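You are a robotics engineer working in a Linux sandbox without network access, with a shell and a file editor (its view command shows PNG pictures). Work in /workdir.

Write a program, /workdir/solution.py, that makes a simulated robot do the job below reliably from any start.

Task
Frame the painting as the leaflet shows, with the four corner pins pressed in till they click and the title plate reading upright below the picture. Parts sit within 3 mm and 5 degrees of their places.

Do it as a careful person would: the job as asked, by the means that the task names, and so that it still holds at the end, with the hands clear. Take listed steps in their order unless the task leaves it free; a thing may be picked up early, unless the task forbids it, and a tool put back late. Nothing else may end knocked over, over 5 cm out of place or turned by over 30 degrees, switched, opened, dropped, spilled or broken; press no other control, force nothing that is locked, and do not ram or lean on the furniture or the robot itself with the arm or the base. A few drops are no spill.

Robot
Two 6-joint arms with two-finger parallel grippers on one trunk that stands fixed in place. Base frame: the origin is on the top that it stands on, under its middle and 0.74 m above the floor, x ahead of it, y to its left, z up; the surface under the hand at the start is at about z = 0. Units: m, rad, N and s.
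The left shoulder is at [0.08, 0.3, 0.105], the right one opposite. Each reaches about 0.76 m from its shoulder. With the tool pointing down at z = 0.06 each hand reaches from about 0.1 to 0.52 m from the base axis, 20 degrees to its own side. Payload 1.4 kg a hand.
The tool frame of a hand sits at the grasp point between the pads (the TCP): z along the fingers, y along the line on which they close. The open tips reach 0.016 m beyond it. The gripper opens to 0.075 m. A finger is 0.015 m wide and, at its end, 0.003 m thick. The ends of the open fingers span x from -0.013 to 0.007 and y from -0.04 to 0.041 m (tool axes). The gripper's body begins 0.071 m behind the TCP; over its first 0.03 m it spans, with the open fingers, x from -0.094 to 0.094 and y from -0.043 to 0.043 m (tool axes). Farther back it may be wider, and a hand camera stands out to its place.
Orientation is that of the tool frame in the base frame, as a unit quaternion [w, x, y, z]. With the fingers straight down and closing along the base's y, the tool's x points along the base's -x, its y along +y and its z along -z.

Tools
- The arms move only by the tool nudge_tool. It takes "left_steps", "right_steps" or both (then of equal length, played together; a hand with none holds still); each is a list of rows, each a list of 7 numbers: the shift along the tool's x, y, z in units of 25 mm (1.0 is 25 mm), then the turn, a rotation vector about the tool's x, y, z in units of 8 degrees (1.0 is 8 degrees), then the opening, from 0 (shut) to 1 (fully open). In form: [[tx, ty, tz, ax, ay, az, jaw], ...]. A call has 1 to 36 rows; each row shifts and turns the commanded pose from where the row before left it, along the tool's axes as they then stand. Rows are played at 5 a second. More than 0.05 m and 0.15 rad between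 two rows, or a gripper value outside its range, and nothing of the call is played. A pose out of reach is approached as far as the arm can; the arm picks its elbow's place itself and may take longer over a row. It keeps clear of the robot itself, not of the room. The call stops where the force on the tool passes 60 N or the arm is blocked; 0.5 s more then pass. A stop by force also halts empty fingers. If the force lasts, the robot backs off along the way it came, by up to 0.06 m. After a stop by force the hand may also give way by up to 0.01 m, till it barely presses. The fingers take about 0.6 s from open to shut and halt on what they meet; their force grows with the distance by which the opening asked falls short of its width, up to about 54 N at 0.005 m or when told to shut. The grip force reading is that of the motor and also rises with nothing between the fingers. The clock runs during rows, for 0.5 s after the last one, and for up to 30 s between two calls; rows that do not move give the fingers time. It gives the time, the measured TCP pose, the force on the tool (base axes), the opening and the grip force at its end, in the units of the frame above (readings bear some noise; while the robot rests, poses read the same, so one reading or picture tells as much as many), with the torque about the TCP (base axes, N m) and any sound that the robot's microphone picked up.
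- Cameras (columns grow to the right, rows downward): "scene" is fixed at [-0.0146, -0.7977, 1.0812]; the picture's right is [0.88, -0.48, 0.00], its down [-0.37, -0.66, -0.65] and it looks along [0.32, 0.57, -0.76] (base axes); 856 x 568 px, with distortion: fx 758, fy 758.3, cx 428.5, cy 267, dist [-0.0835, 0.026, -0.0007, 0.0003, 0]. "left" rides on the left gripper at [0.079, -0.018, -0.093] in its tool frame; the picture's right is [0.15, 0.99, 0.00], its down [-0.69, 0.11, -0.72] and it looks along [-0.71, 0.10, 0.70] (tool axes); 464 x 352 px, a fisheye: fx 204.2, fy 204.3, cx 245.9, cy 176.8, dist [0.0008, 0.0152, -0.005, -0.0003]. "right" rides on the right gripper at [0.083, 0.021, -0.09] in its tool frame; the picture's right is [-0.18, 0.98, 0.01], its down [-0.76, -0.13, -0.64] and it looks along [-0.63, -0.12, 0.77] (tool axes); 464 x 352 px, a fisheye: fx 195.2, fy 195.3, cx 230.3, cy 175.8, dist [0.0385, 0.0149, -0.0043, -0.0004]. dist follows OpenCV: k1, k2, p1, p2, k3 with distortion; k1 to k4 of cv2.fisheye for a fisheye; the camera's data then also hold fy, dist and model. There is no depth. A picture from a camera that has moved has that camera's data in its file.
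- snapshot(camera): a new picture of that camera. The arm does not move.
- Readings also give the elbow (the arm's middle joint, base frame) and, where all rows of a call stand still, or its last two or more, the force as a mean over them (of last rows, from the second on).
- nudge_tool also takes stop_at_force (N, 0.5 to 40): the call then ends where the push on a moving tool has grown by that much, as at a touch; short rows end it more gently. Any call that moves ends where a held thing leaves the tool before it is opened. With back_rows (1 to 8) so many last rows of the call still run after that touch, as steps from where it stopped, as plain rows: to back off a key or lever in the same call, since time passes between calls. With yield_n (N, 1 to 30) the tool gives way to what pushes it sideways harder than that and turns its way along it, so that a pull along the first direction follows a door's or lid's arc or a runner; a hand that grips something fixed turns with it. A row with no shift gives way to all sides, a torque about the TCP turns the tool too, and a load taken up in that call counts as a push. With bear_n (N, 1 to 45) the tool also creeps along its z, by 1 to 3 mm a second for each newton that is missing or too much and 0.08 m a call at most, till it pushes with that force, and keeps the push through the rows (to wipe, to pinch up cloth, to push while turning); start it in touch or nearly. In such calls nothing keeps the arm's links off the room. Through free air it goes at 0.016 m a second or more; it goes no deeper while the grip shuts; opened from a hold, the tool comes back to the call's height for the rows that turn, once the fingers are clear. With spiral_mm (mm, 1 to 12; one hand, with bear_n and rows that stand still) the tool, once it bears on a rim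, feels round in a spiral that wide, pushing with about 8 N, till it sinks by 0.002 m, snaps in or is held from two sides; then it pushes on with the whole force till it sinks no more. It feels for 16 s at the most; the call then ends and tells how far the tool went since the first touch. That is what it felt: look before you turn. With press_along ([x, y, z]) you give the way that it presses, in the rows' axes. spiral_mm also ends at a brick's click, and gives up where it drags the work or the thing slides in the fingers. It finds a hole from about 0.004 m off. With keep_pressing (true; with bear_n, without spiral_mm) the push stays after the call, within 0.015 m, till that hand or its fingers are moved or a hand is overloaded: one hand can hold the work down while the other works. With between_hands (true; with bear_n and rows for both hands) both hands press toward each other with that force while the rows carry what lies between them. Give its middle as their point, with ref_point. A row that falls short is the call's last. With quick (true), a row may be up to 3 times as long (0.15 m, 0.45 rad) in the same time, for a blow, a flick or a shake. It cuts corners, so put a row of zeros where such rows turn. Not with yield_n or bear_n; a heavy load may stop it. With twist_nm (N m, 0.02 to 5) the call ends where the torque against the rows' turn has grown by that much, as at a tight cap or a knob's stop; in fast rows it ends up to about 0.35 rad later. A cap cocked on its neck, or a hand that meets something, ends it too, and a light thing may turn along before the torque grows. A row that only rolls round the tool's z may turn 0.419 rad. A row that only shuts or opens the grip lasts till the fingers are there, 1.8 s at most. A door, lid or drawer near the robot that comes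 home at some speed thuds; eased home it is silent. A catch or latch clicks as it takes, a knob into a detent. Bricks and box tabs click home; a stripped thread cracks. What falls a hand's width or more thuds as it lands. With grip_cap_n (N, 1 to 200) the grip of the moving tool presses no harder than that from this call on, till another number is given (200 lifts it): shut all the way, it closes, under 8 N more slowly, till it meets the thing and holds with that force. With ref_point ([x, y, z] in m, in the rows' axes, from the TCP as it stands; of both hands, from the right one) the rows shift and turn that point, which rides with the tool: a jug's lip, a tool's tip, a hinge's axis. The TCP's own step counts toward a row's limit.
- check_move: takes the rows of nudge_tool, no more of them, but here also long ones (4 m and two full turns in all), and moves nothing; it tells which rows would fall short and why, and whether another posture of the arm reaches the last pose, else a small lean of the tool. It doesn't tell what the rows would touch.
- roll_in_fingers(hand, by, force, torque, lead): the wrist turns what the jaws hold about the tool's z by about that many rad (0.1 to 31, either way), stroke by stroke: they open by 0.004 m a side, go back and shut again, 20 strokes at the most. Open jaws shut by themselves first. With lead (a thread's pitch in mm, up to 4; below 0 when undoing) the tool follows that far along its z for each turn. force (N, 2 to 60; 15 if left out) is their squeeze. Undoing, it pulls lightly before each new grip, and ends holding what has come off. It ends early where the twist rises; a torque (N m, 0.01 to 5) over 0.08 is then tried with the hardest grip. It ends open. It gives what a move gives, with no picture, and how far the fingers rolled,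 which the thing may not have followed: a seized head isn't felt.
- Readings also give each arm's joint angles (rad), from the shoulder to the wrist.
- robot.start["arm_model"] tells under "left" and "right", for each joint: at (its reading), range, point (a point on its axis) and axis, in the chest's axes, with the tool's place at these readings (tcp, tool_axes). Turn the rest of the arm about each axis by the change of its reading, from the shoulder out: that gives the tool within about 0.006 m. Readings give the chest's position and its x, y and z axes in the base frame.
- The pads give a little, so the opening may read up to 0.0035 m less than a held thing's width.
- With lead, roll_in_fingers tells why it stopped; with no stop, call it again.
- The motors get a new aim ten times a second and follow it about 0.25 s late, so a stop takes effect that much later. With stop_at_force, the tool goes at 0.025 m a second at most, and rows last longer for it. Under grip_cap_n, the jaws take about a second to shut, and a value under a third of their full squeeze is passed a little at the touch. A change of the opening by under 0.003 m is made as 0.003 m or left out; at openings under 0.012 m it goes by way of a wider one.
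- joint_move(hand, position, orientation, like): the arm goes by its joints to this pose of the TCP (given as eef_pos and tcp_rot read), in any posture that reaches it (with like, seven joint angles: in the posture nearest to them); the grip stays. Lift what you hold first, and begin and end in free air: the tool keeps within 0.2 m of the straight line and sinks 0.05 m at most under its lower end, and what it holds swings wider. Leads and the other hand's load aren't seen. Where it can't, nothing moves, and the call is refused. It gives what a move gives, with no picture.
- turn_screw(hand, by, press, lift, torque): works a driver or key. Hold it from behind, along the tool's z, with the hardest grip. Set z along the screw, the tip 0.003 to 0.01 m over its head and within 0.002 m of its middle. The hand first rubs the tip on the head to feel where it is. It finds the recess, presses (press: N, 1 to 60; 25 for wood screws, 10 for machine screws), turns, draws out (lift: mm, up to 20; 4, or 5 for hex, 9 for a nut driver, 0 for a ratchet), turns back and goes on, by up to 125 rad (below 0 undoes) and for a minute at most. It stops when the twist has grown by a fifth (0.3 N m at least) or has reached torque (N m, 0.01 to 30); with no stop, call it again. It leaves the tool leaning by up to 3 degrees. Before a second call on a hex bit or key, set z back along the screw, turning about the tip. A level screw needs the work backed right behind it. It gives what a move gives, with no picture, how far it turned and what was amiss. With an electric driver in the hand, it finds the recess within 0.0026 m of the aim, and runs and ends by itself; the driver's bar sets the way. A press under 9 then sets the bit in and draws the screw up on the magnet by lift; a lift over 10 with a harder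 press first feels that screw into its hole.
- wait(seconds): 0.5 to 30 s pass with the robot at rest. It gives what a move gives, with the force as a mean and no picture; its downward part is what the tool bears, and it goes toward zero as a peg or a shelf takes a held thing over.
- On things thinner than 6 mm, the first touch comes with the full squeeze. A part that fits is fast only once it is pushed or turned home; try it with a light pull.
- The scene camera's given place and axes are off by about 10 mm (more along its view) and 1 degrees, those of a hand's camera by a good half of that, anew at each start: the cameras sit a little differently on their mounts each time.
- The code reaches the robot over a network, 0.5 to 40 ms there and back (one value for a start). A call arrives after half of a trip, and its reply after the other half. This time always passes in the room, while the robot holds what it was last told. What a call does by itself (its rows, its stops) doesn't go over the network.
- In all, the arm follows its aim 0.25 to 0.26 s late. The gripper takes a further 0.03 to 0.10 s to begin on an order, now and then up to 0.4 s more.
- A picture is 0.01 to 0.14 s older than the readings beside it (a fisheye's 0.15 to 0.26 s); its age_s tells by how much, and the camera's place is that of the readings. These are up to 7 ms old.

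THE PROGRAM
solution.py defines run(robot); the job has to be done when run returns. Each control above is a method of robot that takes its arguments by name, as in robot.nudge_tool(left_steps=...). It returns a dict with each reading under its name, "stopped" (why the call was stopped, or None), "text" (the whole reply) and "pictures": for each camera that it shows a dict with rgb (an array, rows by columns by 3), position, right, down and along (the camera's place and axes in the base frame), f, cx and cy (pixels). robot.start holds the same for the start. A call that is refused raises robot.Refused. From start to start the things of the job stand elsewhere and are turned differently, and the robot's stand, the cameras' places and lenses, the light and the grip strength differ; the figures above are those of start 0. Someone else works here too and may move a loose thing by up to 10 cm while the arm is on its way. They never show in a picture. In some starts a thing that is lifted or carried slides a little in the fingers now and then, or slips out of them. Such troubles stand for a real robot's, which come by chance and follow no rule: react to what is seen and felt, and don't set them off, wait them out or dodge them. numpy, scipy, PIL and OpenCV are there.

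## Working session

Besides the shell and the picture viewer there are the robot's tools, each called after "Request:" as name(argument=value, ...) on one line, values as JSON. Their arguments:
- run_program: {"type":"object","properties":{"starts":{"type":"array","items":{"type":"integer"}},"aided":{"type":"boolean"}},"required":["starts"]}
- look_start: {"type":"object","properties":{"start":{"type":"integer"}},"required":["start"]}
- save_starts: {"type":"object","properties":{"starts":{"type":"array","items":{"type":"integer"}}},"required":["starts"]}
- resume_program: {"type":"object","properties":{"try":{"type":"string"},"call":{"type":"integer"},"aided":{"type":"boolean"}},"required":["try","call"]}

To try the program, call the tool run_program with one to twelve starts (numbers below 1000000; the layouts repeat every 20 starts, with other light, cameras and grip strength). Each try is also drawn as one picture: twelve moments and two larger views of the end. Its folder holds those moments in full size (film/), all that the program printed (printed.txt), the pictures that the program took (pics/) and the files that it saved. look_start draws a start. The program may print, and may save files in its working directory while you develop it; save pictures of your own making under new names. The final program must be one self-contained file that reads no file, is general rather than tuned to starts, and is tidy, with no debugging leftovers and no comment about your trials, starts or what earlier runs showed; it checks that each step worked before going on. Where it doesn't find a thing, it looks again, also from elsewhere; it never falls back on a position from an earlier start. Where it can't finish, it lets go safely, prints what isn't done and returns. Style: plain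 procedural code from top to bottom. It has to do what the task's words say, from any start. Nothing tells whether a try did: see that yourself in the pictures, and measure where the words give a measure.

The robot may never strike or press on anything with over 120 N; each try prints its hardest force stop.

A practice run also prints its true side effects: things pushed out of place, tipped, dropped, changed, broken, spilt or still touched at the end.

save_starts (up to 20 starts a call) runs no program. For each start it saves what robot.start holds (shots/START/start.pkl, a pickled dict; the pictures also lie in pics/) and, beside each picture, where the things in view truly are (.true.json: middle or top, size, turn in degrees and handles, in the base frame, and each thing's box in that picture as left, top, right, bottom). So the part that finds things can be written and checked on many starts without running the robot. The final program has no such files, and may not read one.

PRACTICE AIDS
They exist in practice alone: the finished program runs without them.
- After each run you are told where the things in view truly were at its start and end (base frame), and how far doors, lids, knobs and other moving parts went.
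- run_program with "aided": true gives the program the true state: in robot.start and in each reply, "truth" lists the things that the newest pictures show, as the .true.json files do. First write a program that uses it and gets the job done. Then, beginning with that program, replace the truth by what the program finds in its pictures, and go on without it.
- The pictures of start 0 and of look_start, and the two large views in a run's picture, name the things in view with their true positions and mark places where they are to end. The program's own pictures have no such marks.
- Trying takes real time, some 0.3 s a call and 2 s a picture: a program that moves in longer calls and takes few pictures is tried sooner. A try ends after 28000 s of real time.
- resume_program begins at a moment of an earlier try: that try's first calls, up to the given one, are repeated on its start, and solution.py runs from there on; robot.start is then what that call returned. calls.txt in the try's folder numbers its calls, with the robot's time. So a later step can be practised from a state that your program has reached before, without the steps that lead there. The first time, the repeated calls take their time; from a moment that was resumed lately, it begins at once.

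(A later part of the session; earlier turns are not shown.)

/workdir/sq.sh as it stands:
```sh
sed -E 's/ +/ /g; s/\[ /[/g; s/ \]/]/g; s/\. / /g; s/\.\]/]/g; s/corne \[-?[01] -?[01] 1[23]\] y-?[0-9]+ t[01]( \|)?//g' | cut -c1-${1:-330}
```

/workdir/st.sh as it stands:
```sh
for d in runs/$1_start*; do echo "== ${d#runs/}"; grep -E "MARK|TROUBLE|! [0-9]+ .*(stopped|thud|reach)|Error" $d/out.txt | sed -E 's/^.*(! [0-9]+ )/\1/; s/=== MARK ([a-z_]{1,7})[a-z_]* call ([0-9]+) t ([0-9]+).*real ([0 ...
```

View /workdir/runs/069_start213/film.png

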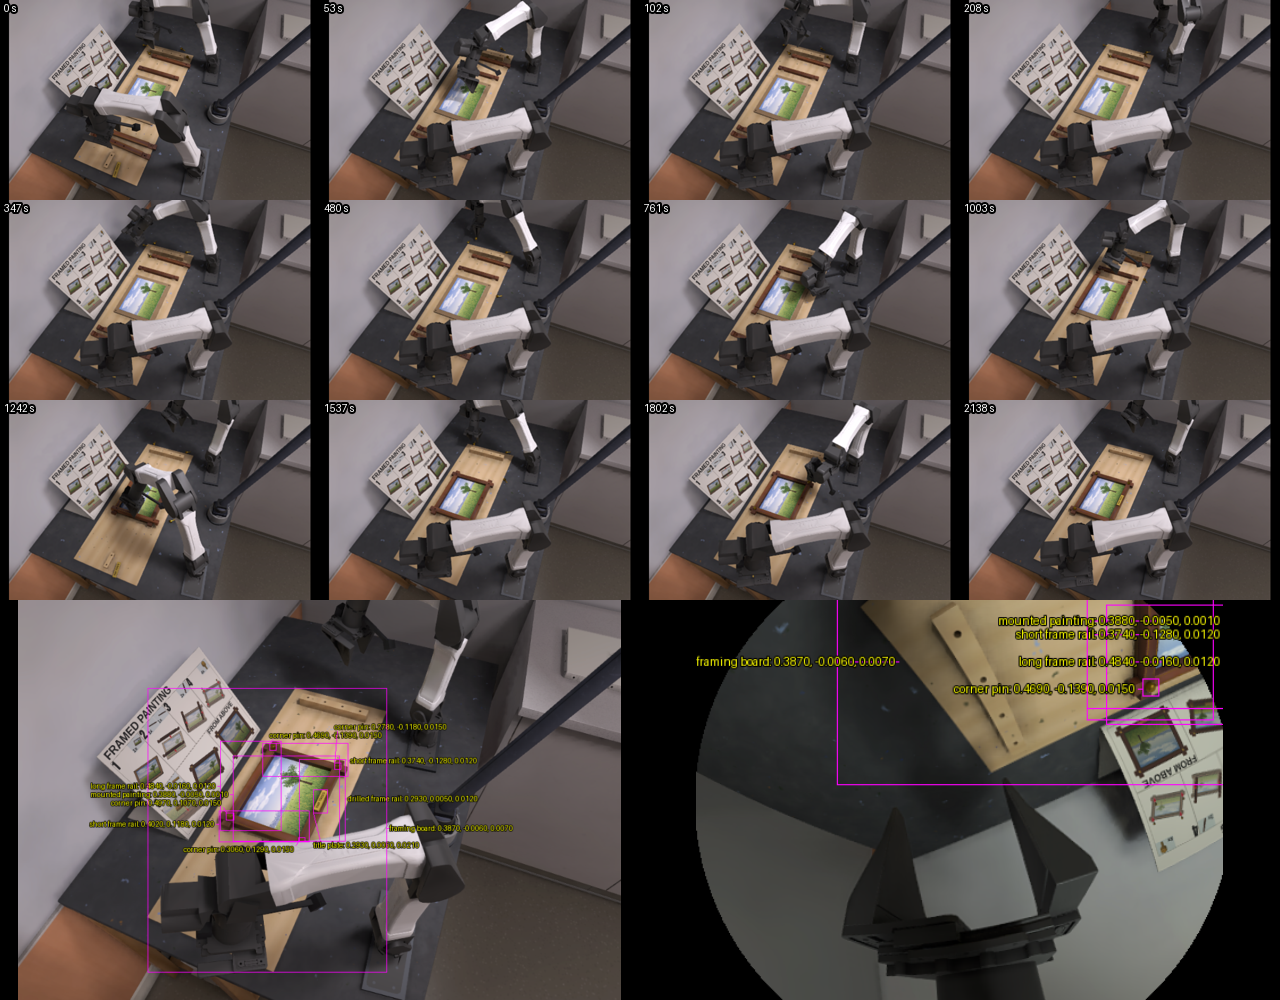

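Request:
run_program(starts=[216,217,218,219,220,221,222,226])

```text
start 216: the program ran to its end; ended at 2291 s after 1019 calls; force stops 0; side effects: none; picture: runs/070_start216/film.png
truly, at the start (base frame, m): drilled frame rail middle [0.476, 0.31, 0.006], turned 180.0 degrees; long frame rail middle [0.375, 0.231, 0.006], turned -178.0 degrees; short frame rail middle [0.396, -0.248, 0.006], turned -180.0 degrees; short frame rail middle [0.442, -0.318, 0.006], turned 3.0 degrees; title plate middle [0.344, 0.361, 0.008], turned 148.0 degrees; corner pin middle [0.276, -0.328, 0.005], turned -36.0 degrees; corner pin middle [0.528, -0.179, 0.006], turned 106.0 degrees; corner pin middle [0.633, -0.394, 0.002], turned -170.0 degrees; corner pin middle [0.318, -0.438, 0.005], turned -17.0 degrees; framing board middle [0.407, -0.017, 0.01], turned -85.0 degrees; mounted painting middle [0.407, -0.017, 0.004], turned -85.0 degrees; framing leaflet middle [0.67, 0.004, 0.119], turned -85.0 degrees
truly, at the end (base frame, m): drilled frame rail middle [0.306, -0.025, 0.015], turned 95.0 degrees; long frame rail middle [0.507, -0.007, 0.015], turned 95.0 degrees; short frame rail middle [0.395, 0.114, 0.015], turned -175.0 degrees; short frame rail middle [0.417, -0.146, 0.015], turned 5.0 degrees; title plate middle [0.306, -0.025, 0.024], turned -85.0 degrees; corner pin middle [0.317, -0.155, 0.018], turned 167.0 degrees; corner pin middle [0.294, 0.105, 0.018], turned 172.0 degrees; corner pin middle [0.495, 0.122, 0.018], turned 20.0 degrees; corner pin middle [0.517, -0.137, 0.018], turned -73.0 degrees; framing board middle [0.408, -0.017, 0.01], turned -85.0 degrees; mounted painting middle [0.406, -0.016, 0.004], turned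 -85.0 degrees

start 217: the program ran to its end; ended at 1660 s after 743 calls; force stops 0; side effects: none; picture: runs/070_start217/film.png
truly, at the start (base frame, m): drilled frame rail middle [0.335, 0.403, 0.007], turned -179.0 degrees; long frame rail middle [0.35, 0.323, 0.007], turned 2.0 degrees; short frame rail middle [0.209, -0.139, 0.007], turned 10.0 degrees; short frame rail middle [0.439, -0.195, 0.007], turned 6.0 degrees; title plate middle [0.447, 0.45, 0.007], turned 6.0 degrees; corner pin middle [0.223, -0.25, 0.007], turned 111.0 degrees; corner pin middle [0.508, -0.271, 0.007], turned 13.0 degrees; corner pin middle [0.318, -0.331, 0.003], turned 86.0 degrees; corner pin middle [0.451, -0.305, 0.007], turned -20.0 degrees; mounted painting middle [0.361, 0.102, 0.005], turned -87.0 degrees; framing board middle [0.361, 0.102, 0.011], turned -87.0 degrees; framing leaflet middle [0.624, 0.115, 0.119], turned -87.0 degrees
truly, at the end (base frame, m): drilled frame rail middle [0.261, 0.101, 0.016], turned 92.0 degrees; long frame rail middle [0.457, 0.108, 0.016], turned 92.0 degrees; short frame rail middle [0.363, -0.023, 0.016], turned 2.0 degrees; short frame rail middle [0.354, 0.231, 0.016], turned 2.0 degrees; title plate middle [0.261, 0.101, 0.025], turned -88.0 degrees; corner pin middle [0.256, 0.228, 0.019], turned -146.0 degrees; corner pin middle [0.462, -0.02, 0.019], turned -27.0 degrees; corner pin middle [0.453, 0.235, 0.019], turned 113.0 degrees; corner pin middle [0.265, -0.027, 0.019], turned -23.0 degrees; mounted painting middle [0.359, 0.104, 0.005], turned -88.0 degrees; framing board middle [0.36, 0.102, 0.011], turned -87.0 degrees; framing leaflet middle [0.624, 0.115, 0.119], turned -87.0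 degrees

start 218: the program ran to its end; ended at 1658 s after 736 calls; force stops 0; side effects: none; picture: runs/070_start218/film.png
truly, at the start (base frame, m): drilled frame rail middle [0.381, 0.27, 0.011], turned -5.0 degrees; long frame rail middle [0.371, 0.197, 0.011], turned 177.0 degrees; short frame rail middle [0.242, -0.231, 0.011], turned 6.0 degrees; short frame rail middle [0.344, -0.3, 0.011], turned 175.0 degrees; title plate middle [0.349, 0.367, 0.011], turned -66.0 degrees; corner pin middle [0.167, -0.344, 0.007], turned -172.0 degrees; corner pin middle [0.393, -0.239, 0.011], turned -61.0 degrees; corner pin middle [0.495, -0.091, 0.011], turned 72.0 degrees; corner pin middle [0.222, -0.426, 0.011], turned -130.0 degrees; framing board middle [0.359, -0.019, 0.015], turned -93.0 degrees; mounted painting middle [0.359, -0.019, 0.009], turned -93.0 degrees; framing leaflet middle [0.623, -0.034, 0.126], turned -93.0 degrees
truly, at the end (base frame, m): drilled frame rail middle [0.265, -0.013, 0.02], turned -93.0 degrees; long frame rail middle [0.457, -0.022, 0.02], turned 87.0 degrees; short frame rail middle [0.367, 0.107, 0.02], turned 177.0 degrees; short frame rail middle [0.354, -0.142, 0.02], turned 177.0 degrees; title plate middle [0.265, -0.013, 0.029], turned -93.0 degrees; corner pin middle [0.451, -0.147, 0.023], turned -150.0 degrees; corner pin middle [0.463, 0.102, 0.023], turned 30.0 degrees; corner pin middle [0.271, 0.112, 0.023], turned 83.0 degrees; corner pin middle [0.258, -0.137, 0.023], turned 105.0 degrees; framing board middle [0.36, -0.019, 0.015], turned -93.0 degrees; mounted painting middle [0.361, -0.017, 0.009], turned -93.0 degrees

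start 219: the program ran to its end; ended at 8128 s after 3099 calls; force stops 0; side effects: frame title on the floor; picture: runs/070_start219/film.png
truly, at the start (base frame, m): drilled frame rail middle [0.216, 0.16, 0.008], turned -174.0 degrees; long frame rail middle [0.351, 0.268, 0.008], turned 5.0 degrees; short frame rail middle [0.462, -0.272, 0.008], turned 89.0 degrees; short frame rail middle [0.497, -0.441, 0.008], turned -174.0 degrees; title plate middle [0.319, 0.374, 0.007], turned -118.0 degrees; corner pin middle [0.175, -0.148, 0.007], turned -120.0 degrees; corner pin middle [0.318, -0.23, 0.007], turned 157.0 degrees; corner pin middle [0.171, -0.463, 0.007], turned 125.0 degrees; corner pin middle [0.413, -0.212, 0.007], turned -25.0 degrees; framing board middle [0.309, -0.033, 0.012], turned -86.0 degrees; mounted painting middle [0.309, -0.033, 0.005], turned -86.0 degrees; framing leaflet middle [0.572, -0.015, 0.122], turned -86.0 degrees
truly, at the end (base frame, m): drilled frame rail middle [0.196, -0.044, 0.017], turned 96.0 degrees; long frame rail middle [0.401, -0.024, 0.017], turned -85.0 degrees; short frame rail middle [0.286, 0.098, 0.016], turned 6.0 degrees; short frame rail middle [0.311, -0.166, 0.016], turned -174.0 degrees; corner pin middle [0.413, -0.157, 0.019], turned -50.0 degrees; corner pin middle [0.209, -0.176, 0.019], turned -140.0 degrees; corner pin middle [0.184, 0.088, 0.019], turned -110.0 degrees; corner pin middle [0.388, 0.107, 0.019], turned -79.0 degrees; framing board middle [0.298, -0.035, 0.012], turned -85.0 degrees; mounted painting middle [0.298, -0.034, 0.005], turned -85.0 degrees; book middle [0.47, 0.794, 0.241], turned -86.0 degrees
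Stopped because the title plate lies where no hand can get at it. Not in place: title plate.

start 220: the program ran to its end; ended at 2487 s after 1093 calls; force stops 0; side effects: none; picture: runs/070_start220/film.png
truly, at the start (base frame, m): drilled frame rail middle [0.42, 0.222, 0.012], turned -166.0 degrees; long frame rail middle [0.326, 0.291, 0.012], turned 3.0 degrees; short frame rail middle [0.409, -0.163, 0.012], turned -178.0 degrees; short frame rail middle [0.238, -0.249, 0.012], turned -175.0 degrees; title plate middle [0.517, 0.222, 0.011], turned -162.0 degrees; corner pin middle [0.615, -0.215, 0.008], turned 178.0 degrees; corner pin middle [0.332, -0.391, 0.008], turned -36.0 degrees; corner pin middle [0.561, -0.347, 0.012], turned -5.0 degrees; corner pin middle [0.474, -0.374, 0.008], turned 55.0 degrees; mounted painting middle [0.403, 0.046, 0.01], turned -88.0 degrees; framing board middle [0.403, 0.045, 0.016], turned -88.0 degrees; framing leaflet middle [0.672, 0.054, 0.132], turned -89.0 degrees
truly, at the end (base frame, m): drilled frame rail middle [0.307, 0.044, 0.021], turned 92.0 degrees; long frame rail middle [0.501, 0.049, 0.021], turned 92.0 degrees; short frame rail middle [0.407, -0.079, 0.021], turned -178.0 degrees; short frame rail middle [0.4, 0.172, 0.021], turned 2.0 degrees; title plate middle [0.307, 0.043, 0.03], turned -89.0 degrees; corner pin middle [0.31, -0.082, 0.024], turned -108.0 degrees; corner pin middle [0.504, -0.077, 0.024], turned -88.0 degrees; corner pin middle [0.497, 0.174, 0.024], turned 89.0 degrees; corner pin middle [0.303, 0.169, 0.024], turned -160.0 degrees; mounted painting middle [0.404, 0.046, 0.01], turned -88.0 degrees

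start 221: the program ran to its end; ended at 1528 s after 703 calls; force stops 0; side effects: none; picture: runs/070_start221/film.png
truly, at the start (base frame, m): drilled frame rail middle [0.265, 0.232, 0.004], turned 1.0 degrees; long frame rail middle [0.363, 0.164, 0.004], turned 173.0 degrees; short frame rail middle [0.38, -0.28, 0.004], turned -177.0 degrees; short frame rail middle [0.247, -0.47, 0.004], turned -99.0 degrees; title plate middle [0.27, 0.334, 0.002], turned 152.0 degrees; corner pin middle [0.484, -0.4, 0.004], turned -91.0 degrees; corner pin middle [0.355, -0.367, 0.004], turned -63.0 degrees; corner pin middle [0.515, -0.461, 0.004], turned 100.0 degrees; corner pin middle [0.348, -0.488, 0.004], turned -178.0 degrees; framing board middle [0.371, -0.074, 0.008], turned -87.0 degrees; mounted painting middle [0.371, -0.074, 0.002], turned -87.0 degrees; framing leaflet middle [0.634, -0.062, 0.116], turned -87.0 degrees
truly, at the end (base frame, m): drilled frame rail middle [0.276, -0.079, 0.013], turned -87.0 degrees; long frame rail middle [0.467, -0.069, 0.013], turned 93.0 degrees; short frame rail middle [0.366, 0.05, 0.013], turned -177.0 degrees; short frame rail middle [0.378, -0.198, 0.013], turned 3.0 degrees; title plate middle [0.276, -0.079, 0.022], turned -88.0 degrees; corner pin middle [0.473, -0.193, 0.016], turned 92.0 degrees; corner pin middle [0.461, 0.054, 0.016], turned -159.0 degrees; corner pin middle [0.282, -0.203, 0.016], turned 177.0 degrees; corner pin middle [0.27, 0.045, 0.015], turned -154.0 degrees; framing board middle [0.371, -0.074, 0.008], turned -87.0 degrees; mounted painting middle [0.371, -0.074, 0.002], turned -87.0 degrees

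start 222: the program ran to its end; ended at 2537 s after 1101 calls; force stops 0; side effects: none; picture: runs/070_start222/film.png
truly, at the start (base frame, m): drilled frame rail middle [0.421, 0.276, 0.012], turned 174.0 degrees; long frame rail middle [0.412, 0.228, 0.012], turned 170.0 degrees; short frame rail middle [0.232, -0.174, 0.012], turned -9.0 degrees; short frame rail middle [0.365, -0.277, 0.012], turned 175.0 degrees; title plate middle [0.316, 0.34, 0.011], turned -10.0 degrees; corner pin middle [0.22, -0.387, 0.011], turned 140.0 degrees; corner pin middle [0.42, -0.403, 0.011], turned -23.0 degrees; corner pin middle [0.445, -0.323, 0.011], turned 137.0 degrees; corner pin middle [0.235, -0.348, 0.011], turned 42.0 degrees; framing board middle [0.392, -0.001, 0.015], turned -96.0 degrees; mounted painting middle [0.392, -0.001, 0.009], turned -96.0 degrees; framing leaflet middle [0.66, -0.031, 0.122], turned -96.0 degrees
truly, at the end (base frame, m): drilled frame rail middle [0.297, 0.01, 0.02], turned 84.0 degrees; long frame rail middle [0.486, -0.012, 0.02], turned 83.0 degrees; short frame rail middle [0.405, 0.121, 0.02], turned -7.0 degrees; short frame rail middle [0.378, -0.123, 0.02], turned 173.0 degrees; title plate middle [0.297, 0.01, 0.029], turned -97.0 degrees; corner pin middle [0.283, -0.112, 0.023], turned 110.0 degrees; corner pin middle [0.499, 0.11, 0.024], turned -130.0 degrees; corner pin middle [0.472, -0.134, 0.023], turned -58.0 degrees; corner pin middle [0.311, 0.132, 0.023], turned -58.0 degrees; framing board middle [0.392, -0.001, 0.015], turned -96.0 degrees

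start 226: the program ran to its end; ended at 1700 s after 760 calls; force stops 0; side effects: none; picture: runs/070_start226/film.png
truly, at the start (base frame, m): drilled frame rail middle [0.353, 0.298, 0.004], turned 5.0 degrees; long frame rail middle [0.376, 0.23, 0.004], turned -168.0 degrees; short frame rail middle [0.309, -0.257, 0.004], turned 1.0 degrees; short frame rail middle [0.276, -0.416, 0.004], turned -113.0 degrees; title plate middle [0.297, 0.347, 0.004], turned 167.0 degrees; corner pin middle [0.57, -0.474, 0.0], turned -83.0 degrees; corner pin middle [0.629, -0.386, 0.0], turned 174.0 degrees; corner pin middle [0.441, -0.304, 0.003], turned -18.0 degrees; corner pin middle [0.382, -0.318, 0.003], turned 18.0 degrees; mounted painting middle [0.394, -0.005, 0.002], turned -84.0 degrees; framing board middle [0.394, -0.005, 0.008], turned -84.0 degrees; framing leaflet middle [0.657, 0.023, 0.119], turned -84.0 degrees
truly, at the end (base frame, m): drilled frame rail middle [0.298, -0.015, 0.013], turned -84.0 degrees; long frame rail middle [0.494, 0.005, 0.013], turned 96.0 degrees; short frame rail middle [0.408, -0.131, 0.013], turned 6.0 degrees; short frame rail middle [0.383, 0.123, 0.013], turned -174.0 degrees; title plate middle [0.298, -0.015, 0.022], turned -84.0 degrees; corner pin middle [0.284, 0.113, 0.016], turned 133.0 degrees; corner pin middle [0.506, -0.121, 0.016], turned -73.0 degrees; corner pin middle [0.481, 0.133, 0.016], turned 136.0 degrees; corner pin middle [0.31, -0.141, 0.016], turned 144.0 degrees; framing board middle [0.395, -0.005, 0.008], turned -84.0 degrees
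```

```bash
cd /workdir && bash st.sh 070 | cut -c1-700
```

```text
== 070_start216
calibra@43;survey@65;tidy_up@179;sort_lo@184;build_f@541;set_pin@638;set_pin@767;set_pin@863;set_pin@951;set_pla@1016;withdra@1019;
t 2290.7 real 1956 cpu 301
== 070_start217
calibra@43;survey@67;tidy_up@99;sort_lo@105;build_f@362;set_pin@432;set_pin@529;set_pin@604;set_pin@690;set_pla@740;withdra@743;
t 1659.9 real 1506 cpu 214
== 070_start218
calibra@43;survey@66;tidy_up@101;sort_lo@106;build_f@329;set_pin@426;set_pin@520;set_pin@605;set_pin@689;set_pla@733;withdra@736;
t 1658.4 real 1395 cpu 196
== 070_start219
calibra@43;survey@66;tidy_up@222;sort_lo@228;T:long rail does not lie along the canvas;build_f@336;! 424 (right hand): the held thing left the tool;T:short rail slipped out of the fingers;build_f@426;build_f@615;set_pin@691;set_pin@781;set_pin@854;set_pin@920;! 974 (left hand): the held thing left the tool;! 1088 (left hand): the held thing left the tool;T:title plate could not be picked up;set_pla@1113;! 1126 (left hand): the held thing left the tool;T:title plate slipped out of the fingers;set_pla@1126;T:title plate could not be picked up;set_pla@1302;T:title plate could not be picked up;set_pla@1477;! 1602 (left hand): the held thing left the tool;T:title plate slipped out of the fingers;
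t 8128.2 real 7061 cpu 1890
Stopped because the title plate lies where no hand can get at it. Not in place: title plate.
== 070_start220
calibra@43;survey@65;tidy_up@194;calibra@237;sort_lo@242;build_f@492;set_pin@561;set_pin@646;set_pin@708;set_pin@764;T:title plate could not be picked up;set_pla@965;set_pla@1090;withdra@1093;
t 2487.2 real 2028 cpu 412
== 070_start221
calibra@43;survey@65;tidy_up@74;sort_lo@80;build_f@318;set_pin@409;set_pin@503;set_pin@565;set_pin@655;set_pla@700;withdra@703;
t 1528.3 real 1357 cpu 169
== 070_start222
calibra@43;survey@65;tidy_up@128;sort_lo@133;! 172 (right hand): the held thing left the tool;build_f@476;set_pin@588;set_pin@814;set_pin@927;set_pin@1047;set_pla@1098;withdra@1101;
t 2536.8 real 2251 cpu 331
== 070_start226
calibra@43;survey@67;tidy_up@101;sort_lo@107;build_f@352;set_pin@430;set_pin@531;set_pin@625;set_pin@712;set_pla@757;withdra@760;
t 1700.0 real 1495 cpu 188
```

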